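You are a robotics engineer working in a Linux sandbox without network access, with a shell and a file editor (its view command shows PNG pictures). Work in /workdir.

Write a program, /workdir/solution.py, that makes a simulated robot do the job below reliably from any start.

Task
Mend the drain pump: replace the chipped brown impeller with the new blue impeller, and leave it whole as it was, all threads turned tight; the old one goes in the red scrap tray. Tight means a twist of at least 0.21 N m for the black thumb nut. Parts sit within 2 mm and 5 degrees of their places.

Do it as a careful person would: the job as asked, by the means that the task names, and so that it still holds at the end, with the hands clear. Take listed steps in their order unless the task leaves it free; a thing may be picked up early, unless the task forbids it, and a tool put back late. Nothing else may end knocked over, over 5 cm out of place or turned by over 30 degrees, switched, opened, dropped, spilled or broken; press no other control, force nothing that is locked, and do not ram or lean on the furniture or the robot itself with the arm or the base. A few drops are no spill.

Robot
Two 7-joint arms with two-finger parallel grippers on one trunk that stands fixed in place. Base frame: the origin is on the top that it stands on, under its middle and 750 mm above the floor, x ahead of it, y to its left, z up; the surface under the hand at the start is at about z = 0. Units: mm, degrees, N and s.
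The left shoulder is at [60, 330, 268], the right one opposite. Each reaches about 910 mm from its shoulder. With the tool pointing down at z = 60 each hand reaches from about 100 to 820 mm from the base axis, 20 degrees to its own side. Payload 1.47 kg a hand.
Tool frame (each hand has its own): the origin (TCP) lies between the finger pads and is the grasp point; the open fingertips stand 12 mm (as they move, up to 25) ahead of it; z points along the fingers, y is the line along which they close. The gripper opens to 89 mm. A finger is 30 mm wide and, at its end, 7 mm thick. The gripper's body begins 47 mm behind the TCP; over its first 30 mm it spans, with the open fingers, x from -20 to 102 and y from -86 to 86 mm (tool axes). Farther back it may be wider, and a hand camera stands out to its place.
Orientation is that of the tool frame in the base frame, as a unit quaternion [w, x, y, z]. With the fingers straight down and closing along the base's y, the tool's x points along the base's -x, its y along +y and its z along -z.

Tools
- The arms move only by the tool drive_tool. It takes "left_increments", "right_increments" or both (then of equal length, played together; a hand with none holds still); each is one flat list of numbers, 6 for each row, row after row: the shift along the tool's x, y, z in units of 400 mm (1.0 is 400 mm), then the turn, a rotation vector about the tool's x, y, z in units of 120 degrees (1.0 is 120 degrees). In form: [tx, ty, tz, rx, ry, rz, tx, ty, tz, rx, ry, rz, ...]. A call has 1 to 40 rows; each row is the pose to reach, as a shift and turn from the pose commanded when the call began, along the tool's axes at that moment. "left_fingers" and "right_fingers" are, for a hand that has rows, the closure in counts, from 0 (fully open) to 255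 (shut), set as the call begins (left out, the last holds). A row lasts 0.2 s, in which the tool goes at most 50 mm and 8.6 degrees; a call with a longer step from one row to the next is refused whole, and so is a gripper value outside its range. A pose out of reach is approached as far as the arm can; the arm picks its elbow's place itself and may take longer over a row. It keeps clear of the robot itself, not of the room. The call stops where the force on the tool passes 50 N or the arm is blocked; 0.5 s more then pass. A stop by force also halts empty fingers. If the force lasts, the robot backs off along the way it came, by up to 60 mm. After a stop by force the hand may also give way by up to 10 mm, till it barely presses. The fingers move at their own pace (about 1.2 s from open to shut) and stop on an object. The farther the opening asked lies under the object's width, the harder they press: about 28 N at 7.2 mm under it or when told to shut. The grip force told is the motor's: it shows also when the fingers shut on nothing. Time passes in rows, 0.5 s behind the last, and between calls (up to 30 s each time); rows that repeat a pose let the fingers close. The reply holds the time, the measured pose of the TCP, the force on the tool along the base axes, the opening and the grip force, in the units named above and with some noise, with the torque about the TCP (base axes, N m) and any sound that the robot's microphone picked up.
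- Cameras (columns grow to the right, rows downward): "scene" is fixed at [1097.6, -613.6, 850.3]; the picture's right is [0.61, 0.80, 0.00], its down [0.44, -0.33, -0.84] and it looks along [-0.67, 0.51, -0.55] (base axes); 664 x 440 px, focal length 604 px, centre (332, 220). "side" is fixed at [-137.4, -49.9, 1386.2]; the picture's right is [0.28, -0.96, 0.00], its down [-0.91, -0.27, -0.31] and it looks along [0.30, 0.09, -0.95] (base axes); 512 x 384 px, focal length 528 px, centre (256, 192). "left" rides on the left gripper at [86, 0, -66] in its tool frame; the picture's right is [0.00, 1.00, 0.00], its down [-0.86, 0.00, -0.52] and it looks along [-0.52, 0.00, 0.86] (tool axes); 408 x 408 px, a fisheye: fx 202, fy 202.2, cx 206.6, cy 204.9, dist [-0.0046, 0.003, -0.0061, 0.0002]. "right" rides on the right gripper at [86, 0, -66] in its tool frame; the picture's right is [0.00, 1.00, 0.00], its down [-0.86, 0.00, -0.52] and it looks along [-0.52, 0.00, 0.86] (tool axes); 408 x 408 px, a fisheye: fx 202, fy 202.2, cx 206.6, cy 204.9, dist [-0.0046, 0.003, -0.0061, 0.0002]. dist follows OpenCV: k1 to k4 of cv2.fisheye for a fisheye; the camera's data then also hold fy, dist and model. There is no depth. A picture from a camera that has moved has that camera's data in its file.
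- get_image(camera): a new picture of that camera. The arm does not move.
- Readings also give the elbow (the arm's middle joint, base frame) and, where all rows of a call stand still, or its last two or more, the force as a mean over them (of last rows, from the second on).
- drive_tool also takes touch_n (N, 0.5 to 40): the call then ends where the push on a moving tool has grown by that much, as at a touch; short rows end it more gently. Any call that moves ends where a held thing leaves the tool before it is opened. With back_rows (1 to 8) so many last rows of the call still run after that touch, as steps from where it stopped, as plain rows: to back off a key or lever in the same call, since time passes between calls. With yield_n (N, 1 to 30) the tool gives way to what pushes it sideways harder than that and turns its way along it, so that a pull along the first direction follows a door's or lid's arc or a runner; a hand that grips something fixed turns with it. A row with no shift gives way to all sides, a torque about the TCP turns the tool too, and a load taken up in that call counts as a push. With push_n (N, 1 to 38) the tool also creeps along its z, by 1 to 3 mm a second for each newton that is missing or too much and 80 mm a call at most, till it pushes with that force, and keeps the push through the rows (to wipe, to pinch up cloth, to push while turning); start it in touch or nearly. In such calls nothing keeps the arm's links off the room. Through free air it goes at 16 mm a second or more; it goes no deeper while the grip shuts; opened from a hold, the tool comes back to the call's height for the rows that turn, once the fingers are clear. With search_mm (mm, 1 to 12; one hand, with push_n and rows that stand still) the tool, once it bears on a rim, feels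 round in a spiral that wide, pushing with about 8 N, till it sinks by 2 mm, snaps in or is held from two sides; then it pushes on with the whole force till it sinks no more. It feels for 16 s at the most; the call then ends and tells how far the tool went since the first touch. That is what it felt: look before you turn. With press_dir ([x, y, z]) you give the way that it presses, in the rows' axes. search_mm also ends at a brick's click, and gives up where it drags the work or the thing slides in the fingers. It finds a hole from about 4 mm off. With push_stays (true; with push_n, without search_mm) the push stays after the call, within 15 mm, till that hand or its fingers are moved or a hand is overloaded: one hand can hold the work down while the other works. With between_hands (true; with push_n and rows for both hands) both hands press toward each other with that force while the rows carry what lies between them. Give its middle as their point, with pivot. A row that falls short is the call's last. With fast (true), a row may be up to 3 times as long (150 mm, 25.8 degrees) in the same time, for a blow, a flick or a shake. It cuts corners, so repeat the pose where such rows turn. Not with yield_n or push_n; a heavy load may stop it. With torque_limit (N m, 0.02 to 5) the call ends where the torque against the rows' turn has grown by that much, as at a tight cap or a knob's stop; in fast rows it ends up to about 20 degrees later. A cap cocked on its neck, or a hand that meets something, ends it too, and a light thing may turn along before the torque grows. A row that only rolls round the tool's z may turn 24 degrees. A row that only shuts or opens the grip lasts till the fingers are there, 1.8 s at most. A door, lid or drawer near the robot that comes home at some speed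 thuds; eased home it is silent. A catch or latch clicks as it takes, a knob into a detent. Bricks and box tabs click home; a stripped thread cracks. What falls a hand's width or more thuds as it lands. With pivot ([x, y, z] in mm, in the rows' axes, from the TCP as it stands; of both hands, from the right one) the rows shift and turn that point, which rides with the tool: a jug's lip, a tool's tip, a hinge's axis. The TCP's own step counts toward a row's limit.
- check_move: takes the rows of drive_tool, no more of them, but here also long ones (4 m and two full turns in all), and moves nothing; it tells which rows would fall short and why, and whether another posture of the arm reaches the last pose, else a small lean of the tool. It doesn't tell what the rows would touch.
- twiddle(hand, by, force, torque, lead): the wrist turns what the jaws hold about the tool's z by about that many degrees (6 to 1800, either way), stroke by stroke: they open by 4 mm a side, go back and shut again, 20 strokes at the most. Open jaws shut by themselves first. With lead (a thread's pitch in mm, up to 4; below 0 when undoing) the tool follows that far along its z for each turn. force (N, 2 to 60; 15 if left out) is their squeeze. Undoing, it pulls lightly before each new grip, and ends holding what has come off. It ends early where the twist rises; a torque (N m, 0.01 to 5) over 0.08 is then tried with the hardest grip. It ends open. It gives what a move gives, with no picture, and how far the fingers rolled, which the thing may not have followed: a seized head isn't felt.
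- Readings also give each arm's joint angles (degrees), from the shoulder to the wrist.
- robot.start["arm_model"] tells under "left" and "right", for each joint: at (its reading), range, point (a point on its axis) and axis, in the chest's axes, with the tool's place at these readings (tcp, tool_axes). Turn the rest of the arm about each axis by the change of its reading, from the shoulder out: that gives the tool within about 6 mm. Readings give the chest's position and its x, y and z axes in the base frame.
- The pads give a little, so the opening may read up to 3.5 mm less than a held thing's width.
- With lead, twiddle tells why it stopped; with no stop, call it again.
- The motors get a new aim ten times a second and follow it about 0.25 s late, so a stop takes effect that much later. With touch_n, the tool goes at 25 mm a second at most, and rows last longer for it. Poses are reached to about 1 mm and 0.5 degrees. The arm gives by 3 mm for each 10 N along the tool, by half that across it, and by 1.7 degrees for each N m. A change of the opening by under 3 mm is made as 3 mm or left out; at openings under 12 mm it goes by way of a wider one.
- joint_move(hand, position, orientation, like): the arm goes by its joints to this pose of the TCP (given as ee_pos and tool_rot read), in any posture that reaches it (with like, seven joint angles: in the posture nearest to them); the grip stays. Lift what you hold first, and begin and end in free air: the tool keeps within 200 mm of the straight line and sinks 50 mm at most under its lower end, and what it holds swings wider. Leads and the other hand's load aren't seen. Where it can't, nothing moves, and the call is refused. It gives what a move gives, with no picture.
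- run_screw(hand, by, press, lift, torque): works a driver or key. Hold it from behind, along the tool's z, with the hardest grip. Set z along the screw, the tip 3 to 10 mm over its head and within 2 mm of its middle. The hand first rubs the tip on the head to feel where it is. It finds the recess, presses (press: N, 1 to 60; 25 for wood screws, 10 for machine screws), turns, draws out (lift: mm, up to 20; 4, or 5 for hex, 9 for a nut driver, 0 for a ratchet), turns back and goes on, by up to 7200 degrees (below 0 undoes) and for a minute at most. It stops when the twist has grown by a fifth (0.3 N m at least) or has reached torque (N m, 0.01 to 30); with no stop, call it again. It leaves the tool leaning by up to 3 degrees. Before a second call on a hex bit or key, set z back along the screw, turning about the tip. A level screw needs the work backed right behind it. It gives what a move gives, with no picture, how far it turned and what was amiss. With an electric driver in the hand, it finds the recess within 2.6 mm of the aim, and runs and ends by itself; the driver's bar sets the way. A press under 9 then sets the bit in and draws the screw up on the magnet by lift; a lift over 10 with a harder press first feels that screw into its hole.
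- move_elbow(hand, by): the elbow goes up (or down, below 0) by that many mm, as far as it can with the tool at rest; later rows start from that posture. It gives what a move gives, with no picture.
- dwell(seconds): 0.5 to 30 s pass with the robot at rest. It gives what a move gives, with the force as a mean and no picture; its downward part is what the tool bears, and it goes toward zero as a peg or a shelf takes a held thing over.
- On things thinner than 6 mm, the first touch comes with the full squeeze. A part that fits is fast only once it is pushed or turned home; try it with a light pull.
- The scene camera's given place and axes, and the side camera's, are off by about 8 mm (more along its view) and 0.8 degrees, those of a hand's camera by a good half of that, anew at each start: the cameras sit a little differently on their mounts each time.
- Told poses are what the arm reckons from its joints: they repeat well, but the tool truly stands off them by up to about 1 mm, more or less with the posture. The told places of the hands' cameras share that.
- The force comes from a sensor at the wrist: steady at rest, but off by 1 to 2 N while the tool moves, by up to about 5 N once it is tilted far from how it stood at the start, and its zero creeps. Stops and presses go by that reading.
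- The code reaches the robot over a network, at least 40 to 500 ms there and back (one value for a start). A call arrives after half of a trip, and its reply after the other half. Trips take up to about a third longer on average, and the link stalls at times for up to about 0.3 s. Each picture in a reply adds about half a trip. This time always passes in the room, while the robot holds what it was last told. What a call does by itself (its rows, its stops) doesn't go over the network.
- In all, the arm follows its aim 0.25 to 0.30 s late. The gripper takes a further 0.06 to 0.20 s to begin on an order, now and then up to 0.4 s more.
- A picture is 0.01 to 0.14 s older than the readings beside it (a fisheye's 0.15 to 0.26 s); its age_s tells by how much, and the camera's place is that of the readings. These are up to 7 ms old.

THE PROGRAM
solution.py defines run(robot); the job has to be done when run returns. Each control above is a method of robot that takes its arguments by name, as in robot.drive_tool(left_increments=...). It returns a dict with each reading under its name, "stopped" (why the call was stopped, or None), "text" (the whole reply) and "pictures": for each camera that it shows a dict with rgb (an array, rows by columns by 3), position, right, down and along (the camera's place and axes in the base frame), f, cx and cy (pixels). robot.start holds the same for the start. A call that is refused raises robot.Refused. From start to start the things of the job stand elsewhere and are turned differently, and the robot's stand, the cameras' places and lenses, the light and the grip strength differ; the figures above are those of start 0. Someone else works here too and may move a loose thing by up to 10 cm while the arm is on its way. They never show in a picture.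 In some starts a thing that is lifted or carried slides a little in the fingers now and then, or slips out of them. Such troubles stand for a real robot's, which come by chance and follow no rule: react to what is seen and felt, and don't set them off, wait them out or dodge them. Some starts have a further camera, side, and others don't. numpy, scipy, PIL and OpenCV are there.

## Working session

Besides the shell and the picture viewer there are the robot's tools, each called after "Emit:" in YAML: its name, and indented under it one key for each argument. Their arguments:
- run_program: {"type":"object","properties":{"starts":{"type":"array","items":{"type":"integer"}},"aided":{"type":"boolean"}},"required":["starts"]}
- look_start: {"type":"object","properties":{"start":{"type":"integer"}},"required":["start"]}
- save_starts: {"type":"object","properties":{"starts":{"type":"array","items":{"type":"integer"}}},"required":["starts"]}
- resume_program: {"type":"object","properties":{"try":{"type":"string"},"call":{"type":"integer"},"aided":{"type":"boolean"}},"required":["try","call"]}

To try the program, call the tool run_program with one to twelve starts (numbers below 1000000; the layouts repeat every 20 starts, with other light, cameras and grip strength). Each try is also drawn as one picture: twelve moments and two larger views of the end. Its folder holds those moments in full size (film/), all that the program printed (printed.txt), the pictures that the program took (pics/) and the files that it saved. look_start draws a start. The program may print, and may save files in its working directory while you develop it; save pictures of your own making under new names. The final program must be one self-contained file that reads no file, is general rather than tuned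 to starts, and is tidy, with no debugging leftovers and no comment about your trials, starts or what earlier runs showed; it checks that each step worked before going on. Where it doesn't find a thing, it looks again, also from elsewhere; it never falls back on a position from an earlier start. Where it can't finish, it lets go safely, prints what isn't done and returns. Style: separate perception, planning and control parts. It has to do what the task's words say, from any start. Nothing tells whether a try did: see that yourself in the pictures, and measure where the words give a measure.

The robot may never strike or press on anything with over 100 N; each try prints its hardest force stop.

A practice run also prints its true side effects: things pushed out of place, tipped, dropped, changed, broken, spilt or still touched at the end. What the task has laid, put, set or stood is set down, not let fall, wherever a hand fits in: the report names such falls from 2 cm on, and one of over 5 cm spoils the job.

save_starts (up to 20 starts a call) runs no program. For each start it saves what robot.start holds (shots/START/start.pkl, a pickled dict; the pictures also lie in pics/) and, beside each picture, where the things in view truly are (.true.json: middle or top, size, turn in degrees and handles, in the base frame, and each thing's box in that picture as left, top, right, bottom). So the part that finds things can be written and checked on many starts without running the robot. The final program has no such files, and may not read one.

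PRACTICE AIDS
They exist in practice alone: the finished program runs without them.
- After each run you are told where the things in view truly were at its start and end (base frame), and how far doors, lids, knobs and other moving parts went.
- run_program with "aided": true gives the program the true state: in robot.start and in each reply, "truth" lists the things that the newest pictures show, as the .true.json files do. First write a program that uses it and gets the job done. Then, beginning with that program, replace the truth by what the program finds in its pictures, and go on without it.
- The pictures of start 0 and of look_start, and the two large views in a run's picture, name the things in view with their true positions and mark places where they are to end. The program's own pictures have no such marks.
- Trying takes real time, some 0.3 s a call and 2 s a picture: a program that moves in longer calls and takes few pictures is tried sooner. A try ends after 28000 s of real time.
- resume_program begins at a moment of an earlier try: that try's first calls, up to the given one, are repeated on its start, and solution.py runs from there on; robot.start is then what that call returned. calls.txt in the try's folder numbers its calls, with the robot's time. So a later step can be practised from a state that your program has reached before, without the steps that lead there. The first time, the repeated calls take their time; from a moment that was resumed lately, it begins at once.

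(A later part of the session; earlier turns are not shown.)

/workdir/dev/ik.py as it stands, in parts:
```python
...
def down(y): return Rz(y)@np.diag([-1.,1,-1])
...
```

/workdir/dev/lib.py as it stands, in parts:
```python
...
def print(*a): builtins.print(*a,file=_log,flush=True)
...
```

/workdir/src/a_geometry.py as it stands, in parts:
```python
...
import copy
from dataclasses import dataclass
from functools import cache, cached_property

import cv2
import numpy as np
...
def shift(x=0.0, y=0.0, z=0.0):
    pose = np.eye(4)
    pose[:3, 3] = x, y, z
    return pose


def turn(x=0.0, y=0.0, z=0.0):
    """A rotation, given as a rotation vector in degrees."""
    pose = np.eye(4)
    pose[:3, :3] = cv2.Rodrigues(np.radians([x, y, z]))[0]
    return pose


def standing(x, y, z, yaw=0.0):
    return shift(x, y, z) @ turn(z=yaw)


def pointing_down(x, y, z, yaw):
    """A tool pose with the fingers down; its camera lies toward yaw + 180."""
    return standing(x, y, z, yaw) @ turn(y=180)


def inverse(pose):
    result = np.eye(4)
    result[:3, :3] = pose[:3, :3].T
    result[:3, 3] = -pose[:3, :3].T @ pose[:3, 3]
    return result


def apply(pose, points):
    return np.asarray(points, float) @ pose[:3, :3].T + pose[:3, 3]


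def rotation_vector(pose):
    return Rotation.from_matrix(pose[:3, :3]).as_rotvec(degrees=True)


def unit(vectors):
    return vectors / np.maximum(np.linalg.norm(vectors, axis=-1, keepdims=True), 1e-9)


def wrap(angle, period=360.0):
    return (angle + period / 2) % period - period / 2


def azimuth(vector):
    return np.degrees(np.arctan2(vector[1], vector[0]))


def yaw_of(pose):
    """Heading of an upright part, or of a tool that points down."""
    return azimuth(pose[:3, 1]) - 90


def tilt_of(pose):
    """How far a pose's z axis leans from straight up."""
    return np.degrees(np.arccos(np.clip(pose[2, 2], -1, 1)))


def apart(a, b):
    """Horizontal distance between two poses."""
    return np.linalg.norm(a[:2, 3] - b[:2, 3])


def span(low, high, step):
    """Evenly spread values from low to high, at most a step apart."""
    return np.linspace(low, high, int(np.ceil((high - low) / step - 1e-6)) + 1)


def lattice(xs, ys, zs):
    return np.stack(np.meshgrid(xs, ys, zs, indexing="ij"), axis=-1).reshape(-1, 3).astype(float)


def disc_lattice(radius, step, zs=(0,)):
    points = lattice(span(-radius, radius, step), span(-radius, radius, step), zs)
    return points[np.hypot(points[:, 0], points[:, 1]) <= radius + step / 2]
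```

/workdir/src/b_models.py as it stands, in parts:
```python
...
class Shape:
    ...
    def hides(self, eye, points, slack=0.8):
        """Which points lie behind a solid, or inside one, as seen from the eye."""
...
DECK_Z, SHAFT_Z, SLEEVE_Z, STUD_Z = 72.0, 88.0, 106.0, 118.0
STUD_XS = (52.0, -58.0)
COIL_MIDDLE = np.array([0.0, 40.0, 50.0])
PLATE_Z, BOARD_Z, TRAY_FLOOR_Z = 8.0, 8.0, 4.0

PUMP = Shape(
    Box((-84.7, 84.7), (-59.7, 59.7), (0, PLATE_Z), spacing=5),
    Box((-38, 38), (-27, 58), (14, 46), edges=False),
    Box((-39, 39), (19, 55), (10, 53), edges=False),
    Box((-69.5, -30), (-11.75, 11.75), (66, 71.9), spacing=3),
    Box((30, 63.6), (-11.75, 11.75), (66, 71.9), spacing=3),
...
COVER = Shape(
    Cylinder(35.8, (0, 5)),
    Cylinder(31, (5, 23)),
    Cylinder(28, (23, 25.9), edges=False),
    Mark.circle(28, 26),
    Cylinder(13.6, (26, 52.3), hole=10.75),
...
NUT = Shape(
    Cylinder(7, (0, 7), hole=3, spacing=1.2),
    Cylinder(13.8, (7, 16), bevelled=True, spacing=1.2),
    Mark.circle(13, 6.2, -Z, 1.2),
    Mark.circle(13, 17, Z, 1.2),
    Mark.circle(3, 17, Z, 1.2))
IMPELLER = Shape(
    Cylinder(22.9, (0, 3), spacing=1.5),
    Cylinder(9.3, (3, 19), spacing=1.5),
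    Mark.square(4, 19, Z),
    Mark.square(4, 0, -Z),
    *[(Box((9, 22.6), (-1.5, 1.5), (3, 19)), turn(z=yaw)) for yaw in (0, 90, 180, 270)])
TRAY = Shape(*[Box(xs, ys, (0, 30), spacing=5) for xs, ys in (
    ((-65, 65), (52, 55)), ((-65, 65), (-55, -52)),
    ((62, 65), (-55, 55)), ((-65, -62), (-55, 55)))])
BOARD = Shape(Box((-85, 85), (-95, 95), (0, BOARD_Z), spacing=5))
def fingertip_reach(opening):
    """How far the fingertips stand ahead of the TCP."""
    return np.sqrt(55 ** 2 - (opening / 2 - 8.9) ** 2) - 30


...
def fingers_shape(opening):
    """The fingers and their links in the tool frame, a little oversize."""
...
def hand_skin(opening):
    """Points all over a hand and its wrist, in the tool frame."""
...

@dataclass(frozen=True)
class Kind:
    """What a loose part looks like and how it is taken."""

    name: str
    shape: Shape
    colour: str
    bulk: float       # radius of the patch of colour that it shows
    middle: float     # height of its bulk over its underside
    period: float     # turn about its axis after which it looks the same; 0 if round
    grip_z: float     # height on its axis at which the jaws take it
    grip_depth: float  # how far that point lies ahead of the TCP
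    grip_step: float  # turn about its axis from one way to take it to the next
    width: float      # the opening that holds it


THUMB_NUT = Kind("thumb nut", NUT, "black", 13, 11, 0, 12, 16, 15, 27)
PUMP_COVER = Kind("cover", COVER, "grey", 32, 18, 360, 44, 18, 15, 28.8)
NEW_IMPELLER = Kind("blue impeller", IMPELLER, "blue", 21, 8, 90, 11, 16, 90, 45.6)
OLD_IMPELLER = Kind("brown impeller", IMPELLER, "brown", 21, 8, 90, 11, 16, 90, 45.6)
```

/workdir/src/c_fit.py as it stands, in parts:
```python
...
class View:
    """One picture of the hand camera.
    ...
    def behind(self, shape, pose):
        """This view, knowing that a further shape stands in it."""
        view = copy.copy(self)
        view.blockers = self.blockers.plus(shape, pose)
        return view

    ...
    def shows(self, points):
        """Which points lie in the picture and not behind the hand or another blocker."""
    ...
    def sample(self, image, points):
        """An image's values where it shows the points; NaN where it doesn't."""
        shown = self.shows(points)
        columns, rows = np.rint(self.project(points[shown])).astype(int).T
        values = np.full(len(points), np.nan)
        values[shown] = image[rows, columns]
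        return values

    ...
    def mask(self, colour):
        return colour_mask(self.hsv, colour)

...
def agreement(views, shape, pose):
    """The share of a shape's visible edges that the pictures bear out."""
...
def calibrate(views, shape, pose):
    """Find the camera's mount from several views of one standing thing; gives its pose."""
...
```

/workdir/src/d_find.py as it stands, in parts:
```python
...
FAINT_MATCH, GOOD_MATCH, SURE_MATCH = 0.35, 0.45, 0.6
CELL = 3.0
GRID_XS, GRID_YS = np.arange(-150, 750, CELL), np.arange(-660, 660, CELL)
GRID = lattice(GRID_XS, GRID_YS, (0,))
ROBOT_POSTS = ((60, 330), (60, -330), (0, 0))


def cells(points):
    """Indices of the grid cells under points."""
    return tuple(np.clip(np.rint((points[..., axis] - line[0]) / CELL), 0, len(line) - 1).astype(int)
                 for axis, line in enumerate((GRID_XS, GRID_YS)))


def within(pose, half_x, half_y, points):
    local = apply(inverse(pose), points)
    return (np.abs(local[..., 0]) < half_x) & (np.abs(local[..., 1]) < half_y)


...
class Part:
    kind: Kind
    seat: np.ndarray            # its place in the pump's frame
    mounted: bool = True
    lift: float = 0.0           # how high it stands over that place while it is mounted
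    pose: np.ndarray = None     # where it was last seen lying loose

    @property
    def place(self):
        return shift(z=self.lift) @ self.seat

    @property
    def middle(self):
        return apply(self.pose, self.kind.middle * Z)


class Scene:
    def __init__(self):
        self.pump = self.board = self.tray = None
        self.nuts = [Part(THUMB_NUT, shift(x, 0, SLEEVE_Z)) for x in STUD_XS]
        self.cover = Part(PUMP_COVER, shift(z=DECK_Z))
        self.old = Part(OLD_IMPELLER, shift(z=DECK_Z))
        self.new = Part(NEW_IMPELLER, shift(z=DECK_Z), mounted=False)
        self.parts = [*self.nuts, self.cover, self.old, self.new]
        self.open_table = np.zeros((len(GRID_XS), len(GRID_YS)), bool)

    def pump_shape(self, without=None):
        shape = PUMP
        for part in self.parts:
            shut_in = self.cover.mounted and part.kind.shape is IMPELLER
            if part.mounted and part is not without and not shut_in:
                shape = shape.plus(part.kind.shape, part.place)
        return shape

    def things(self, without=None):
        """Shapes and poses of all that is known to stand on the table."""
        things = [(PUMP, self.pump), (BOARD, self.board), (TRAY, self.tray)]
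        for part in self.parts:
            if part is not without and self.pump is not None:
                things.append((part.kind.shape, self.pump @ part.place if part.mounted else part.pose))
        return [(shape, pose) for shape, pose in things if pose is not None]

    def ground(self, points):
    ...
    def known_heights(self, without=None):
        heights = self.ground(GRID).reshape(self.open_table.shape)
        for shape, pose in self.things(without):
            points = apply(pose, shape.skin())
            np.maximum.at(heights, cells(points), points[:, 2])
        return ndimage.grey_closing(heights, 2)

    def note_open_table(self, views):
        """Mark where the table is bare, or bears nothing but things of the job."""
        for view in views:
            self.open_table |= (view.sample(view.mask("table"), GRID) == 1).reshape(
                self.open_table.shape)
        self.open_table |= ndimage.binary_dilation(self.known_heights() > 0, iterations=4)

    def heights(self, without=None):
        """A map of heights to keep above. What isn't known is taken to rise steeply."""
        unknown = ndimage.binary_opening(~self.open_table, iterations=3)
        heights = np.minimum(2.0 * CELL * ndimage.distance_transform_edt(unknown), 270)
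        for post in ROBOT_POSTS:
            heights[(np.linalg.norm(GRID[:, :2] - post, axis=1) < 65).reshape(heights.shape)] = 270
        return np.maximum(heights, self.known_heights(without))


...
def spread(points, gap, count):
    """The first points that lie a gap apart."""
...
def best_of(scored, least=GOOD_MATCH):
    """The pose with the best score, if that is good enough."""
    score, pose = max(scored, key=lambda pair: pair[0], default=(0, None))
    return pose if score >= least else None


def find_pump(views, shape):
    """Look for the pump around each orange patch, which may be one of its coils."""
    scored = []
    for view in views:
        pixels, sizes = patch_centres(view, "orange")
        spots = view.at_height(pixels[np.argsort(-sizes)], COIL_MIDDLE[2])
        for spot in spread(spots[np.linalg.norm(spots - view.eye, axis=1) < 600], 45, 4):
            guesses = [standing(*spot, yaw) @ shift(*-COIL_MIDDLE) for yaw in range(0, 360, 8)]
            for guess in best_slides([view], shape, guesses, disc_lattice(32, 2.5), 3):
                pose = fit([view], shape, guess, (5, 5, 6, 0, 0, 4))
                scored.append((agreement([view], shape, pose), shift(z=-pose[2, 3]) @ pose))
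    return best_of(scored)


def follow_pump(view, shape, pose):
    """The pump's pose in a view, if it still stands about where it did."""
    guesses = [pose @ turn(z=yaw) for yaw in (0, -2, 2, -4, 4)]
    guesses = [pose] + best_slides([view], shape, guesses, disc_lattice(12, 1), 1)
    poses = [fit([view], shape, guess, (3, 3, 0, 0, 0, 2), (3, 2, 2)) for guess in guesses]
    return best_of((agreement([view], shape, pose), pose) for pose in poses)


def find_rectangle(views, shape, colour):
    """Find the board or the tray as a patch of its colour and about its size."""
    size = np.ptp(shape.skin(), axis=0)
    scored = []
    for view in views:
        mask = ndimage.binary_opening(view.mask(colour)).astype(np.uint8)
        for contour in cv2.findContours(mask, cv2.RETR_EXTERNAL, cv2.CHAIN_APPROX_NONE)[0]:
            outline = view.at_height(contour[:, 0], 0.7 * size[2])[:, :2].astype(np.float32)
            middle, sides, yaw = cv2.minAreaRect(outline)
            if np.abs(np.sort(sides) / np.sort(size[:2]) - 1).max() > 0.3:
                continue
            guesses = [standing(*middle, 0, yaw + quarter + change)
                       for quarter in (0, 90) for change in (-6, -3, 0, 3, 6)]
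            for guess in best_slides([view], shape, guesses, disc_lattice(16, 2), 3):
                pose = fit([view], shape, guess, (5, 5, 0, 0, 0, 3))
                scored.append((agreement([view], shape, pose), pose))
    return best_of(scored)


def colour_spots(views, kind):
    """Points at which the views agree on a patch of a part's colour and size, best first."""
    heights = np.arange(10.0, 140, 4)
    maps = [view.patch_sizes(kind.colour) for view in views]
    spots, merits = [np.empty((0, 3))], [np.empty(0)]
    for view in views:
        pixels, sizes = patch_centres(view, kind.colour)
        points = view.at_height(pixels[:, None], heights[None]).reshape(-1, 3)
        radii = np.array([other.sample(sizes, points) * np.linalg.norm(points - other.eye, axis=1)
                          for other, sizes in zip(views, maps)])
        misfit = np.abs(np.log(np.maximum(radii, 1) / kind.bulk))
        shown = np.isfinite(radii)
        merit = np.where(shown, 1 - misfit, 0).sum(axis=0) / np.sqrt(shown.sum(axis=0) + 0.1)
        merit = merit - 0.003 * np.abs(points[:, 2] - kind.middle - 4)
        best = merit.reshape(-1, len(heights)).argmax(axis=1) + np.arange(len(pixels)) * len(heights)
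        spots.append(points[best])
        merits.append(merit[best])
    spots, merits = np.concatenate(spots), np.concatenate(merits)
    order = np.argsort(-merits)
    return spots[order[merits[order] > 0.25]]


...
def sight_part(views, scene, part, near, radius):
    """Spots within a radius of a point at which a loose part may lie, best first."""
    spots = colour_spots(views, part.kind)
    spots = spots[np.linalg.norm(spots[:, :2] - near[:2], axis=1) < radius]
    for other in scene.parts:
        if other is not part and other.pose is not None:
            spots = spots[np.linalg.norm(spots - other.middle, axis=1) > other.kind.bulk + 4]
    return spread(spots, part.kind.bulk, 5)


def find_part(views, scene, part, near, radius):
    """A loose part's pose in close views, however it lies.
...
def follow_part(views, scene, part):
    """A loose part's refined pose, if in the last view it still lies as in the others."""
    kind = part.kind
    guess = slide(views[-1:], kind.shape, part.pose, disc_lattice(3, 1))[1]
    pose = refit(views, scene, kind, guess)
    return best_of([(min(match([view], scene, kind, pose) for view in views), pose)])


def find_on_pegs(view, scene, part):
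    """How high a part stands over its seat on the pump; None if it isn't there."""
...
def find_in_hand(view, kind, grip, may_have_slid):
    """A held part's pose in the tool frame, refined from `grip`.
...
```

View /workdir/v/m.png

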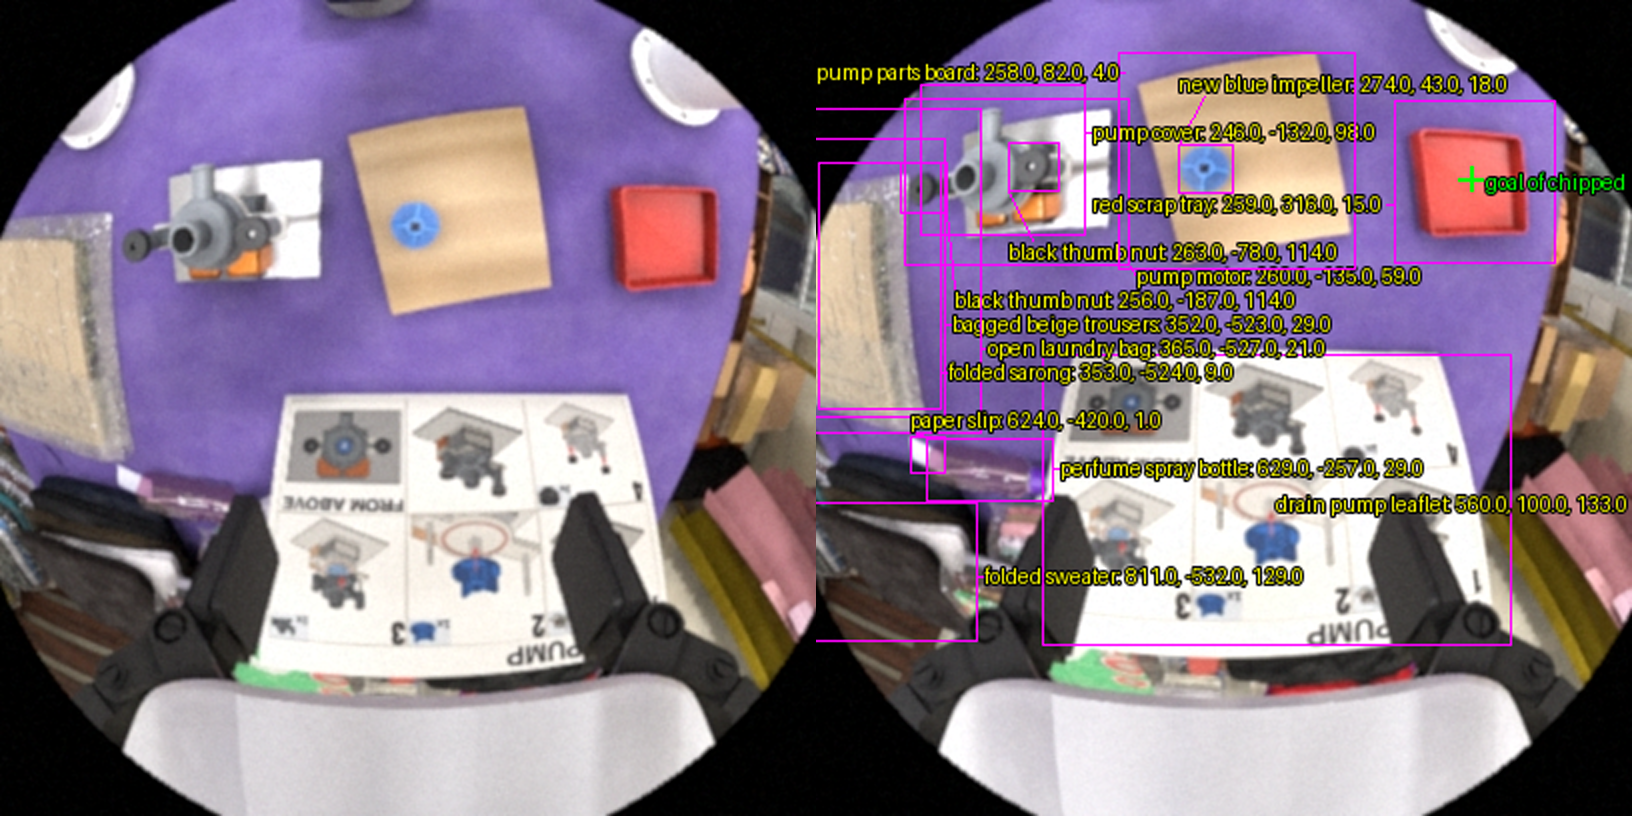

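```bash
cd /workdir; python - <<'E'
import re
p='src/b_models.py'; s=open(p).read()
old=s[s.index('@dataclass(frozen=True)\nclass Kind:'):]
new='''@dataclass(frozen=True)
class Kind:
    """What a loose part looks like, how it is taken and how it goes on the pump."""

    name: str
    shape: Shape
    colour: str
    bulk: float        # radius of the patch of colour that it shows
    middle: float      # height of its bulk over its underside
    period: float      # turn about its axis after which it looks the same; 0 if round
    grip_z: float      # height on its axis at which the jaws take it
    grip_depth: float  # how far that point lies ahead of the TCP
    grip_step: float   # turn about its axis from one way to take it to the next
    width: float       # the opening that holds it
    peg_z: float       # height of the tips of the pegs that it goes on
    push: float        # the force with which it is put on them
    on_z: float        # its underside sinks below this height under that force


THUMB_NUT = Kind("thumb nut", NUT, "black", 13, 11, 0, 12, 16, 15, 27, STUD_Z, 6, 114.5)
PUMP_COVER = Kind("cover", COVER, "grey", 32, 18, 360, 44, 18, 15, 28.8, STUD_Z, 8, 76)
NEW_IMPELLER = Kind("blue impeller", IMPELLER, "blue", 21, 8, 90, 11, 16, 90, 45.6, SHAFT_Z, 16, 84.5)
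OLD_IMPELLER = replace(NEW_IMPELLER, name="brown impeller", colour="brown")

'''
open(p,'w').write(s.replace(old,new))
p='src/a_geometry.py'; s=open(p).read()
s=s.replace('from dataclasses import dataclass\n','from dataclasses import dataclass, replace\n').replace('from functools import cache, cached_property\n','from functools import cache, cached_property\nfrom itertools import islice\n')
s=s.replace('''def span(low''','''def difference(a, b):
    """The distance and the angle between two poses."""
    step = inverse(a) @ b
    return np.linalg.norm(step[:3, 3]), np.linalg.norm(rotation_vector(step))


def attitude_of(pose):
    return shift(*-pose[:3, 3]) @ pose


def span(low''')
open(p,'w').write(s)

p='src/d_find.py'; s=open(p).read()
s=s.replace('''    pose: np.ndarray = None     # where it was last seen lying loose
''','''    pose: np.ndarray = None     # how it lies while it is loose, if that is known
    trace: np.ndarray = None    # the point near which it is to be looked for otherwise
''')
s=s.replace('''
    @property
    def middle(self):
        return apply(self.pose, self.kind.middle * Z)
''','')
s=s.replace('''    def things(self, without=None):
        """Shapes and poses of all that is known to stand on the table."""
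        things = [(PUMP, self.pump), (BOARD, self.board), (TRAY, self.tray)]
        for part in self.parts:
            if part is not without and self.pump is not None:
                things.append((part.kind.shape, self.pump @ part.place if part.mounted else part.pose))
        return [(shape, pose) for shape, pose in things if pose is not None]
''','''    def pose_of(self, part):
        return self.pump @ part.place if part.mounted and self.pump is not None else part.pose

    def middle_of(self, part):
        return apply(self.pose_of(part), part.kind.middle * Z)

    def things(self, without=None):
        """Shapes and poses of all that is known to stand on the table."""
        things = [(PUMP, self.pump), (BOARD, self.board), (TRAY, self.tray)]
        things += [(part.kind.shape, self.pose_of(part)) for part in self.parts if part is not without]
        return [(shape, pose) for shape, pose in things if pose is not None]

    def around(self, view, part):
        """A view, knowing what may hide a part in it."""
        for shape, pose in self.things(without=part):
            view = view.behind(shape, pose)
        return view
''')
s=s.replace('''        for view in views:
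            self.open_table |= (view.sample(view.mask("table"), GRID) == 1).reshape(
                self.open_table.shape)
        self.open_table |= ndimage.binary_dilation(self.known_heights() > 0, iterations=4)
''','''        self.open_table = ndimage.binary_dilation(self.known_heights() > 0, iterations=4)
        for view in views:
            steep = unit(view.eye - GRID)[:, 2] > 0.6
            bare = steep & (view.sample(view.mask("table"), GRID) == 1)
            self.open_table |= bare.reshape(GRID_SHAPE)
''')
s=s.replace('GRID = lattice(GRID_XS, GRID_YS, (0,))\n','GRID, GRID_SHAPE = lattice(GRID_XS, GRID_YS, (0,)), (len(GRID_XS), len(GRID_YS))\n')
s=s.replace('np.zeros((len(GRID_XS), len(GRID_YS)), bool)','np.zeros(GRID_SHAPE, bool)').replace('.reshape(self.open_table.shape)','.reshape(GRID_SHAPE)')
s=s.replace('''        for post in ROBOT_POSTS:
            heights[(np.linalg.norm(GRID[:, :2] - post, axis=1) < 65).reshape(heights.shape)] = 270
''','''        heights[POST_DISTANCE < 65] = 270
''')
s=s.replace('''ROBOT_POSTS = ((60, 330), (60, -330), (0, 0))
''','''ROBOT_POSTS = np.array([(60, 330), (60, -330), (0, 0)])
POST_DISTANCE = np.linalg.norm(GRID[:, None, :2] - ROBOT_POSTS, axis=2).min(axis=1).reshape(GRID_SHAPE)
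''')
s=s.replace('''        if other is not part and other.pose is not None:
            spots = spots[np.linalg.norm(spots - other.middle, axis=1) > other.kind.bulk + 4]
''','''        alike = {other.kind.colour, part.kind.colour} <= {"black", "grey"}
        if other is not part and alike and scene.pose_of(other) is not None:
            spots = spots[np.linalg.norm(spots - scene.middle_of(other), axis=1) > other.kind.bulk + 4]
''')
open(p,'w').write(s)
E
cat > src/e_plan.py <<'E'
# =============================================================================
# Planning: paths, viewpoints, grips and places
# =============================================================================

LEFT_SHOULDER = np.array([60.0, 330.0])
CAMERA_IN_TOOL = np.array([86.0, 0.0, -66.0])
ROW_TURN = 8.3
ROLL_LIMIT, EASY_ROLL = 166.0, 70.0
TIGHT, ROOMY = 3.0, 12.0
SPARE_OPENING = 16.0
HOLDER_OPENING, HOLDER_BEARING = 13.0, -35.0


def bearing(point):
    return azimuth(point[:2] - LEFT_SHOULDER)


def wrist_roll(tool):
    """About where the left arm's last joint stands at a tool pose."""
    return wrap(yaw_of(tool) - bearing(tool[:3, 3]) - 180)


def yaw_for(roll, point):
    return roll + bearing(point) + 180


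def between(start, goal, count, spin=0.0):
    """Poses from start to goal: `spin` about the vertical, the rest of the turn the short way."""
    rest = rotation_vector(inverse(turn(z=spin) @ start) @ goal)
    poses = []
    for share in np.linspace(0, 1, count + 1):
        poses.append(turn(z=share * spin) @ start @ turn(*share * rest))
        poses[-1][:3, 3] = start[:3, 3] + share * (goal[:3, 3] - start[:3, 3])
    return poses


def rows_needed(start, goal, step):
    distance, angle = difference(start, goal)
    return max(distance / step, angle / ROW_TURN, 0.01)


def straight(start, goal, step):
    """Rows along the straight way, at most a step apart."""
    return between(start, goal, int(np.ceil(rows_needed(start, goal, step))))[1:]


class Terrain:
    """Heights to keep above, spread sideways by a tight and by a roomy margin."""

    def __init__(self, heights):
        self.spread = {}
        for margin in (TIGHT, ROOMY):
            reach = round(margin / CELL)
            disc = np.hypot(*np.mgrid[-reach:reach + 1, -reach:reach + 1]) <= reach + 0.3
            self.spread[margin] = cv2.dilate(heights, disc.astype(np.uint8))

    def gap(self, tool, skin, margin=ROOMY):
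        points = apply(tool, skin)
        return (points[:, 2] - self.spread[margin][cells(points)]).min()

    def above(self, tool, skin, gap):
        return shift(z=max(0, gap - self.gap(tool, skin))) @ tool

    def cost(self, tool, opening):
        """How awkward a pose is for the left hand; infinite if it can't be taken."""
        skin, roll = hand_skin(round(opening)), wrist_roll(tool)
        if abs(roll) > ROLL_LIMIT or self.gap(tool, skin, TIGHT) < 0.5:
            return np.inf
        return abs(roll - EASY_ROLL) + 10 * np.clip(-self.gap(tool, skin), 0, 15)


def cheapest(options):
    """Of pairs of a cost and an option, the possible options in order of their cost."""
    return [option for cost, option in sorted(options, key=lambda pair: pair[0]) if cost < np.inf]


def route(start, roll, goal, terrain, skin, step, floor):
    """Rows that go straight up, over the terrain and above a floor, then straight down.

    `roll` is where the last joint stands at the start.
    """
    roll += wrap(wrist_roll(start) - roll)
    spin = wrist_roll(goal) - roll + wrap(bearing(goal[:3, 3]) - bearing(start[:3, 3]))
    lean = abs(tilt_of(start)) - abs(tilt_of(goal))
    count = 1 + int(max(apart(start, goal) / 5, abs(spin) / 2.6, abs(lean) / 2.6,
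                        difference(start, goal)[1] / 2.6))
    poses = between(start, goal, count, spin)
    lowest = np.array([max(floor, pose[2, 3] - terrain.gap(pose, skin)) for pose in poses])
    lowest[[0, -1]] = np.maximum(lowest[[0, -1]], (start[2, 3], goal[2, 3]))
    index = np.arange(count + 1)
    heights = (lowest - 0.45 * step * np.abs(index[:, None] - index)).max(axis=1)
    poses = [shift(z=height - pose[2, 3]) @ pose for pose, height in zip(poses, heights)]
    rows = straight(start, poses[0], step) + [poses[0]]
    for pose, following in zip(poses, poses[1:]):
        if rows_needed(rows[-1], following, step) > 1:
            rows.append(pose)
    return rows + [poses[-1]] + straight(poses[-1], goal, step)


def viewpoints(scene, part, spot, height, skin):
    """Pairs of tool poses from which the camera sees a spot well, best first."""
    terrain = Terrain(scene.heights())
    backs = CAMERA_IN_TOOL[0] - (height - CAMERA_IN_TOOL[2]) * np.tan(np.radians([7, 29]))
    options = []
    for yaw in range(0, 360, 30):
        cost, tools = 0, []
        for back in backs:
            aim = pointing_down(*(spot + height * Z), yaw) @ shift(x=-back)
            tools.append(terrain.above(aim, skin, 15))
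            eye = apply(tools[-1], CAMERA_IN_TOOL)
            hidden = any(shape.hides(apply(inverse(pose), eye), apply(inverse(pose), [spot]), 20)[0]
                         for shape, pose in scene.things(without=part))
            cost += terrain.cost(tools[-1], 0) + 3 * (tools[-1] - aim)[2, 3] + 300 * hidden
        options.append((cost, tools))
    return cheapest(options)


def calibration_poses(scene, skin):
    """Tool poses that show the pump from several sides and in several parts of the picture."""
    terrain, centre = Terrain(scene.heights()), scene.pump[:3, 3]
    return [terrain.above(pointing_down(*(centre + 168 * Z), yaw_for(roll, centre)) @ shift(-x, -y),
                          skin, 15)
            for roll, x, y in ((-20, 20, 45), (45, 95, -45), (100, 0, 55), (145, 50, -50),
                               (70, 60, 0), (20, 10, -55), (120, 90, 40))]


def grip_of(kind, spin, shallower=0.0):
    """A part's pose in the frame of a tool that takes it along its axis."""
    return inverse(pointing_down(0, 0, kind.grip_z + kind.grip_depth + shallower, spin))


def usual_grips(kind):
    return [grip_of(kind, spin) for spin in np.arange(0, 360, kind.grip_step)]


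def alike_grips(kind, grip):
    """The same hold on a part, told for each of the turns that make no difference to it."""
    return [grip @ turn(z=spin) for spin in np.arange(0, 360, kind.period or 15)]


def seat_costs(scene, terrain, part, grips):
    opening = part.kind.width + SPARE_OPENING
    return [(terrain.cost(scene.pump @ part.seat @ inverse(grip), opening), grip) for grip in grips]


def grips_on_pump(scene, part, grips):
    """Those grips with which the hand fits in at a part's seat, easiest first."""
    return cheapest(seat_costs(scene, Terrain(scene.heights(without=part)), part, grips))


def grips_on_table(scene, part):
    """Grips on a loose part that also serve to put it on the pump, easiest first."""
    kind, terrain = part.kind, Terrain(scene.heights(without=part))
    options = []
    for grip in usual_grips(kind):
        later = min(cost for cost, _ in seat_costs(scene, terrain, part, alike_grips(kind, grip)))
        for shallower in (0, 3, 6):
            way = shift(z=shallower) @ grip
            now = terrain.cost(part.pose @ inverse(way), kind.width + SPARE_OPENING)
            options.append((now + later + 30 * shallower, way))
    return cheapest(options)


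def resting(kind, grip, stance, point, yaw):
    """The tool pose, in a given stance, at which a held part rests on the ground at a point."""
    tool = turn(z=yaw - yaw_of(stance)) @ stance
    x, y, _ = apply(tool @ grip, kind.middle * Z)
    return shift(*(point - (x, y, apply(tool @ grip, kind.shape.skin())[:, 2].min()))) @ tool


def parking_places(scene, kind, grip, stance):
    """Tool poses that put a held part on clear, level ground near the pump, best first."""
    heights, ground = scene.heights(), scene.ground(GRID).reshape(GRID_SHAPE)
    taken = (heights > ground + 1) | (POST_DISTANCE < 130)
    taken |= (within(scene.pump, 100, 75, GRID) | within(scene.tray, 65, 55, GRID)).reshape(GRID_SHAPE)
    holder = apply(holds(scene)[0][0], hand_skin(HOLDER_OPENING))
    taken[cells(holder[holder[:, 2] < 100])] = True
    room = CELL * ndimage.distance_transform_edt(~taken)

    centre, terrain = scene.pump[:3, 3], Terrain(heights)
    spots = centre + disc_lattice(330, 15)
    spots[:, 2] = scene.ground(spots)
    options = []
    for roll in range(-20, 150, 30):
        tool = resting(kind, grip, stance, np.zeros(3), yaw_for(roll, centre))
        least = room[cells(spots[:, None] + apply(tool @ grip, kind.shape.skin(12)))].min(axis=1)
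        costs = (np.linalg.norm(spots - centre, axis=1) + 8 * np.maximum(28 - least, 0)
                 + 0.3 * abs(roll - EASY_ROLL))
        options += [(cost, shift(*spot) @ tool) for cost, spot in zip(costs[least > 8], spots[least > 8])]
    offered, opening = [], kind.width + SPARE_OPENING
    for tool in cheapest(options):
        if (all(apart(tool, other) > 40 for other in offered) and terrain.cost(tool, opening) < np.inf
                and terrain.gap(tool, hand_skin(round(opening))) > 0):
            offered.append(tool)
            yield tool


def tray_places(scene, kind, grip, stance):
    """Tool poses that put a held part in the middle of the tray, best first."""
    terrain, floor = Terrain(scene.heights()), apply(scene.tray, TRAY_FLOOR_Z * Z)
    tools = [resting(kind, grip, stance, floor, yaw) for yaw in range(0, 360, 15)]
    return cheapest((terrain.cost(tool, kind.width + SPARE_OPENING), tool) for tool in tools)


def holds(scene):
    """Ways to hold the pump down, best first.

    Each is the right tool's pose, leaning in from outside with a corner of each
    fingertip on the deck astride a stud, and the grip on the impeller that keeps
    the left hand's bulk on the far side.
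    """
    terrain, options = Terrain(scene.heights()), []
    body = hand_skin(HOLDER_OPENING)[hand_skin(HOLDER_OPENING)[:, 2] < -47]
    for x, side in zip(STUD_XS, (0, 180)):
        stud = scene.pump @ standing(x, 0, DECK_Z, side)
        grips = [grip_of(OLD_IMPELLER, side + spin) for spin in (0, -5, 5, -10, 10, -15, 15)]
        grip = next((grip for grip in grips
                     if abs(wrist_roll(scene.pump @ inverse(grip))) <= ROLL_LIMIT), grips[0])
        for swing in span(-48, 48, 12):
            tool = stud @ turn(z=swing) @ turn(y=45) @ pointing_down(0, 0, 0, 180) @ shift(-15, 0, -25)
            cost = abs(wrap(yaw_of(stud) + swing - HOLDER_BEARING)) + 0.3 * abs(swing)
            options.append((cost + 5 * max(0, 10 - terrain.gap(tool, body)), (tool, grip)))
    return cheapest(options)


E
cat > src/f_control.py <<'E'
# =============================================================================
# Control: the hands
# =============================================================================

FINGER_OPENINGS = (0, 7.9, 18.8, 30, 36.8, 54, 72, 88.8)
FINGER_COUNTS = (255, 230, 200, 170, 150, 100, 50, 0)
TOUCH_FORCE = 3.5
HOLD_FORCE = 32.0
HOLDER_REST = pointing_down(326, -755, 347, 122.5) @ turn(y=-15)
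HOLDER_REST_JOINTS = [115, -20, -172, 70, 0, 105, 0]
HOLDER_WORK_JOINTS = ([80, -45, -70, 130, 0, 92, 62], [-85, 45, 108, 130, 0, 92, 62])


class Setback(Exception):
    """A step didn't work; it may be tried again."""


class Hand:
    """One arm and its gripper. `aim` follows the pose that the robot was last told."""

    def __init__(self, robot, readings, side):
        self.robot, self.readings, self.side = robot, readings, side
        self.aim = self.pose

    @property
    def pose(self):
        pose = shift(*self.readings[f"{self.side}_ee_pos"])
        quaternion = np.roll(self.readings[f"{self.side}_tool_rot"], -1)
        pose[:3, :3] = Rotation.from_quat(quaternion).as_matrix()
        return pose

    @property
    def opening(self):
        return max(0.0, self.readings[f"{self.side}_opening"])

    @property
    def force(self):
        return np.array(self.readings[f"{self.side}_contact_force"])

    def call(self, control, **arguments):
        try:
            reply = getattr(self.robot, control)(**arguments)
        except self.robot.Refused as refusal:
            raise Setback(f"{control} was refused: {refusal}") from refusal
        self.readings.update(reply)
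        return reply

    def increments(self, poses):
        steps = [inverse(self.aim) @ pose for pose in poses]
        rows = [np.r_[step[:3, 3] / 400, rotation_vector(step) / 120] for step in steps]
        return {f"{self.side}_increments": np.ravel(rows).tolist()}

    def can_follow(self, poses):
        return "every row is in reach" in self.call("check_move", **self.increments(poses))["text"]

    def drive(self, poses, opening=None, **options):
        """Go through poses, one to a row. Gives why the robot stopped early, if it did."""
        size = 40 if options else 20
        if opening is not None:
            counts = np.interp(opening, FINGER_OPENINGS, FINGER_COUNTS)
            options[f"{self.side}_fingers"] = round(counts)
        for first in range(0, len(poses), size):
            rows = poses[first:first + size]
            stopped = self.call("drive_tool", **self.increments(rows), **options)["stopped"]
            if stopped or difference(rows[-1], self.pose)[0] > 20:
                self.aim = self.pose
                return stopped or "it fell short"
            self.aim = rows[-1]
        return None

    def move(self, poses, opening=None):
        """Go through free air, come to rest and make sure of having arrived."""
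        goal = poses[-1]
        stopped = self.drive(poses + [goal] * 2, opening)
        if not stopped and max(difference(self.pose, goal)) > 2.5:
            self.aim = self.pose
            stopped = self.drive(straight(self.aim, goal, 15) + [goal] * 2)
        if stopped or max(difference(self.pose, goal)) > 3:
            self.aim = self.pose
            raise Setback(f"the {self.side} hand didn't get where it should ({stopped})")
        self.aim = between(self.aim, self.pose, 2)[1]

    def settle(self, goal):
        """Go the last short way to a pose, as exactly as the arm can."""
        for _ in range(3):
            if max(difference(self.pose, goal)) < 0.4:
                break
            self.aim = self.pose
            self.drive(straight(self.aim, goal, 10) + [goal])

    def feel(self, goal, force, step=2.0):
        """Go straight toward a pose till the hand meets a force; tells whether it did."""
        step = max(step, difference(self.aim, goal)[0] / 39)
        return self.drive(straight(self.aim, goal, step), touch_n=force) is not None

    def push(self, force, **options):
        self.drive([self.aim] * 10, push_n=force, **options)
        self.aim = self.pose

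    def set_fingers(self, opening):
        self.drive([self.aim], opening)

    def back_off(self, distance, direction=Z):
        self.drive(straight(self.aim, shift(*distance * direction) @ self.aim, 12))
        self.aim = self.pose


class Worker(Hand):
    """The left hand, which looks about, and takes and carries the parts."""

    def __init__(self, robot, readings, scene):
        super().__init__(robot, readings, "left")
        self.scene = scene
        self.mount = np.zeros(6)
        self.part = self.grip = None

    def skin(self, opening=None):
        """Points all over the hand and what it holds, in the tool frame."""
        skins = [hand_skin(round(width)) for width in (self.opening, opening) if width is not None]
        if self.part:
            skins.append(apply(self.grip, self.part.kind.shape.skin(6)))
        return np.concatenate(skins)

    def way_to(self, goal, opening=None):
        """An empty hand keeps high; a part is carried slowly and just clear of things."""
        heights = self.scene.heights()
        if self.part:
            heights, step, floor = np.maximum(heights + 10, 33), 18, 0
        else:
            heights, step, floor = heights + 18, 42, min(self.aim[2, 3], goal[2, 3])
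        roll = self.readings["left_joint angles"][6]
        return route(self.aim, roll, goal, Terrain(heights), self.skin(opening), step, floor)

    def travel(self, goal, opening=None):
        self.move(self.way_to(goal, opening), opening)
        self.check_hold()

    def can_reach(self, first, *others):
        rows = self.way_to(first)
        return self.can_follow(rows[::1 + len(rows) // 30] + [first, *others])

    def choose(self, options, poses_of, what):
        """The first of some options whose poses the arm can reach."""
        for option in islice(options, 10):
            if self.can_reach(*poses_of(option)):
                return option
        raise Setback(f"the hand can't get at {what}")

    def look(self):
        picture = self.call("get_image", camera="left")["pictures"]["left"]
        self.check_hold()
        view = View(picture, self.pose, self.opening, self.mount)
        return view.behind(self.part.kind.shape, self.pose @ self.grip) if self.part else view

    def look_from(self, tool):
        self.travel(tool)
        return self.look()

    @property
    def held_pose(self):
        return self.pose @ self.grip

    @property
    def has_lost_hold(self):
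        return self.part is not None and self.opening < 0.4 * self.part.kind.width

    def check_hold(self):
        if self.has_lost_hold:
            raise Setback(f"the {self.part.kind.name} slipped out of the fingers")

    def reach_down(self, tool):
        """Bring the open fingers round a part, along their length."""
        self.settle(tool @ shift(z=apply(inverse(tool), self.pose[:3, 3])[2]))
        if self.feel(tool, 6, step=5):
            raise Setback("the fingers met something on their way down")

    def grasp(self, part):
        pose = self.scene.pose_of(part)
        self.set_fingers(0)
        if abs(self.opening - part.kind.width) > 5:
            raise Setback(f"the fingers didn't close on the {part.kind.name}")
        self.note_hold(part, inverse(self.pose) @ pose)

    def note_hold(self, part, grip):
        self.part, self.grip = part, grip
        part.mounted, part.pose = False, None

    def measure_grip(self, may_have_slid):
        """See how the part sits in the fingers; gives the view."""
        picture = self.call("get_image", camera="left")["pictures"]["left"]
        self.check_hold()
        view, kind = View(picture, self.pose, self.opening, self.mount), self.part.kind
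        grip = find_in_hand(view, kind, self.grip, may_have_slid)
        if grip is not None:
            self.grip = grip
        return view.behind(kind.shape, self.held_pose)

    def let_go(self):
        """Open the fingers and draw them back; gives the pose in which the part was left."""
        self.check_hold()
        pose, part, self.part = self.held_pose, self.part, None
        self.set_fingers(part.kind.width + SPARE_OPENING)
        self.back_off(35, -self.aim[:3, 2])
        return pose

    def twiddle(self, **arguments):
        stopped = self.call("twiddle", hand="left", **arguments)["stopped"]
        self.aim = self.pose
        return stopped or ""


class Holder(Hand):
    """The right hand, which keeps out of the way except to hold the pump down."""

    def __init__(self, robot, readings):
        super().__init__(robot, readings, "right")
        self.at_rest = self.at_pump = False

    def swing_to(self, pose, joints):
        orientation = np.roll(Rotation.from_matrix(pose[:3, :3]).as_quat(), 1)
        self.call("joint_move", hand="right", position=pose[:3, 3].tolist(),
                  orientation=orientation.tolist(), like=joints)
        self.aim = self.pose

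    def make_room(self):
        self.move(straight(self.aim, shift(z=420 - self.aim[2, 3]) @ self.aim, 42))
        self.move(straight(self.aim, pointing_down(330, -660, 420, 60), 42), HOLDER_OPENING)

    def rest(self):
        if not self.at_rest:
            self.swing_to(HOLDER_REST, HOLDER_REST_JOINTS)
            self.at_rest = True

    def get_ready(self, tool):
        """Swing to a pose high over the one that holds; tells whether that can be reached."""
        high = shift(z=140) @ tool @ shift(z=-70)
        self.at_rest = False
        for joints in HOLDER_WORK_JOINTS:
            try:
                self.swing_to(high, joints)
            except Setback:
                continue
            if self.can_follow([shift(z=60) @ tool, shift(z=-10) @ tool]):
                return True
        return False

    def bear_down(self, tool):
        self.at_pump = True
        self.move(straight(self.aim, shift(z=60) @ tool, 30))
        if not self.feel(shift(z=-10) @ tool, TOUCH_FORCE, step=3) or abs(
                self.pose[2, 3] - tool[2, 3]) > 6:
            raise Setback("the right hand didn't meet the pump's deck")
        unloaded = self.force[2]
        self.push(HOLD_FORCE, press_dir=(-Z @ self.aim[:3, :3]).tolist(), push_stays=True)
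        if self.force[2] - unloaded < 0.5 * HOLD_FORCE:
            raise Setback("the right hand doesn't bear on the pump")

    def draw_back(self):
        if self.at_pump:
            self.back_off(15)
            self.back_off(130, -self.aim[:3, 2])
            self.at_pump = False

    def stow(self):
        if not self.at_rest:
            self.draw_back()
            self.back_off(max(0, 290 - self.aim[2, 3]))
            self.rest()


E
cat > src/g_job.py <<'E'
# =============================================================================
# Control: looking for things
# =============================================================================

SURVEY_SPOTS = ((300, -110), (300, 130), (250, -200), (260, 210), (380, 0))
SURVEY_Z, WIDE_HEIGHT, PUMP_HOVER_Z, HOVER = 310.0, 210.0, 152.0, 38.0


class Lookout:
    """Moves the camera about and keeps the scene up to date."""

    def __init__(self, hand, scene):
        self.hand, self.scene = hand, scene

    def survey(self):
        """Find the pump, the board and the tray from above; gives the views."""
        views = []
        for x, y in SURVEY_SPOTS:
            views.append(self.hand.look_from(pointing_down(x, y, SURVEY_Z, 0)))
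            if len(views) > 1 and self.map_table(views):
                return views
        raise Setback("the pump, the board or the tray is not to be seen")

    def map_table(self, views, pump=None):
        scene = self.scene
        found = (find_pump(views, scene.pump_shape()) if pump is None else pump,
                 find_rectangle(views, BOARD, "wood", SURE_MATCH),
                 find_rectangle(views, TRAY, "red", GOOD_MATCH))
        if any(pose is None for pose in found):
            return False
        scene.pump, scene.board, scene.tray = found
        scene.note_open_table(views)
        return True

    def get_bearings(self):
        """Survey the table, then find on the pump how the camera sits on the hand."""
        hand, scene, shape = self.hand, self.scene, self.scene.pump_shape()
        hand.mount[:] = 0
        wide = self.survey()
        reachable = (tool for tool in calibration_poses(scene, hand.skin()) if hand.can_reach(tool))
        close = [hand.look_from(tool) for tool in islice(reachable, 4)]
        usable = [view for view in wide if follow_pump(view, shape, scene.pump) is not None]
        pump = calibrate(usable + close, shape, scene.pump)
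        if len(close) < 3 or min(agreement([view], shape, pump) for view in close) < GOOD_MATCH:
            raise Setback("the views of the pump don't agree")
        if not self.map_table(wide + close, pump):
            raise Setback("the board or the tray is not to be seen")

    def look_at(self, spot, height, part=None):
        options = viewpoints(self.scene, part, spot, height, self.hand.skin())
        tools = self.hand.choose(options, list, "a place to look from")
        return [self.hand.look_from(tool) for tool in tools]

    def update_pump(self, view, without):
        pose = follow_pump(view, self.scene.pump_shape(without), self.scene.pump)
        if pose is None:
            self.survey()
            raise Setback("the pump didn't show where it stood")
        self.scene.pump = pose

    def update_tray(self):
        for height in (90, WIDE_HEIGHT):
            views = self.look_at(apply(self.scene.tray, 15 * Z), height)
            pose = find_rectangle(views, TRAY, "red", GOOD_MATCH)
            if pose is not None:
                self.scene.tray = pose
                return
        self.survey()

    def likely_spots(self, part):
        """Where to look for a loose part: where it was, then wherever its colour shows."""
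        scene, kind = self.scene, part.kind
        if part.pose is not None:
            part.trace = scene.middle_of(part)
            yield part.trace
        seat = (scene.pump @ part.seat)[:3, 3]
        trace = scene.board[:3, 3] if part.trace is None else part.trace
        if np.linalg.norm(trace[:2] - seat[:2]) < 30:
            yield np.r_[seat[:2], kind.peg_z + kind.middle]
        for centre in spread([trace, *(pose[:3, 3] for pose in (scene.pump, scene.board, scene.tray))],
                             120, 4):
            views = self.look_at(np.r_[centre[:2], 20], WIDE_HEIGHT, part)
            views = [scene.around(view, part) for view in views]
            yield from sight_part(views, scene, part, centre, 280)[:3]

    def locate(self, part):
        """Find a loose part, which may have fallen onto its pegs; gives the close views."""
        scene = self.scene
        for spot in self.likely_spots(part):
            views = self.look_at(spot, 57 + part.kind.bulk, part)
            part.pose = None
            if np.linalg.norm(spot[:2] - (scene.pump @ part.seat)[:2, 3]) < 20:
                lifts = [find_on_pegs(view, scene, part) for view in views]
                if None not in lifts and np.ptp(lifts) < 2:
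                    part.mounted, part.lift = True, np.mean(lifts)
                    return views
            views = [scene.around(view, part) for view in views]
            part.pose = find_part(views, scene, part, spot, 50)
            if part.pose is not None:
                return views
        raise Setback(f"the {part.kind.name} is not to be seen")

    def inspect(self, part, grips=None, obstacle=None):
        """From above a mounted part, see the pump and how high the part sits on it.

        Gives the tool pose that takes the part.
        """
        hand, scene, kind = self.hand, self.scene, part.kind

        def poses_of(grip):
            tool = scene.pose_of(part) @ inverse(grip)
            return shift(z=max(HOVER, PUMP_HOVER_Z - tool[2, 3])) @ tool, tool

        grips = grips or grips_on_pump(scene, part, usual_grips(kind))
        for first in range(0, len(grips), max(1, len(grips) // 3)):
            grip = hand.choose(grips[first:], poses_of, f"the {kind.name}")
            hand.travel(poses_of(grip)[0], kind.width + SPARE_OPENING)
            view = hand.look().behind(*obstacle) if obstacle else hand.look()
            self.update_pump(view.behind(kind.shape, scene.pose_of(part)), without=part)
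            lift = find_on_pegs(view, scene, part)
            if lift is not None:
                part.lift = lift
                return poses_of(grip)[1]
        part.trace, part.mounted = scene.middle_of(part), False
        raise Setback(f"the {kind.name} is not on its place")


# =============================================================================
# Control: the job
# =============================================================================

ATTEMPTS = 8
SEATED = 1.3
THREAD_PITCH, TIGHTENING_TORQUE = 1.0, 0.32


class Job:
    def __init__(self, robot):
        readings = dict(robot.start)
        self.scene = Scene()
        self.hand, self.holder = Worker(robot, readings, self.scene), Holder(robot, readings)
        self.lookout = Lookout(self.hand, self.scene)

    def steps(self):
        scene = self.scene
        first, second = scene.nuts
        return [("make room for the left arm", self.make_room),
                ("find the pump, the board and the tray", self.lookout.get_bearings),
                ("find the blue impeller", self.lookout.locate, scene.new),
                ("take off the first thumb nut", self.set_aside, first),
                ("take off the second thumb nut", self.set_aside, second),
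                ("take off the cover", self.set_aside, scene.cover),
                ("put the brown impeller in the scrap tray", self.scrap, scene.old),
                ("fit the blue impeller", self.install, scene.new),
                ("put the cover back", self.install, scene.cover),
                ("screw on the first thumb nut", self.install, first),
                ("screw on the second thumb nut", self.install, second),
                ("check that the first thumb nut is still tight", self.install, first)]

    def run(self):
        steps = self.steps()
        while steps and self.persevere(*steps[0]):
            steps.pop(0)
        self.persevere("take the hands clear", self.withdraw)
        print("Not done: " + "; ".join(step[0] for step in steps) if steps else "The pump is mended.")

    def persevere(self, name, action, *arguments):
        for attempt in range(ATTEMPTS):
            try:
                if attempt:
                    self.recover()
                action(*arguments)
                return True
            except Setback as setback:
                print(f"Trying to {name}: {setback}.")
        return False

    def recover(self):
        """After a setback: get the hands clear of the work, and empty."""
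        hand = self.hand
        hand.drive([hand.aim] * 5)
        if hand.has_lost_hold:
            hand.part.trace, hand.part = hand.held_pose[:3, 3], None
        elif not hand.part and 10 < hand.opening < 65:
            hand.set_fingers(hand.opening + 8)
        hand.feel(shift(z=50) @ hand.aim, 12, step=5)
        self.holder.draw_back()
        if hand.part:
            self.park()
        self.stow_holder()

    def stand_by(self, roll=EASY_ROLL):
        point = np.array([330, 140, 340])
        self.hand.travel(pointing_down(*point, yaw_for(roll, point)))

    def make_room(self):
        self.holder.make_room()
        self.hand.travel(pointing_down(330, 140, 340, 0))
        self.holder.rest()

    def stow_holder(self):
        if not self.holder.at_rest:
            self.stand_by()
            self.holder.stow()

    def withdraw(self):
        if self.hand.part:
            self.recover()
        self.stand_by()
        self.holder.stow()

    # Taking parts off, up and aside

    def set_aside(self, part):
        if not part.mounted:
            self.lookout.locate(part)
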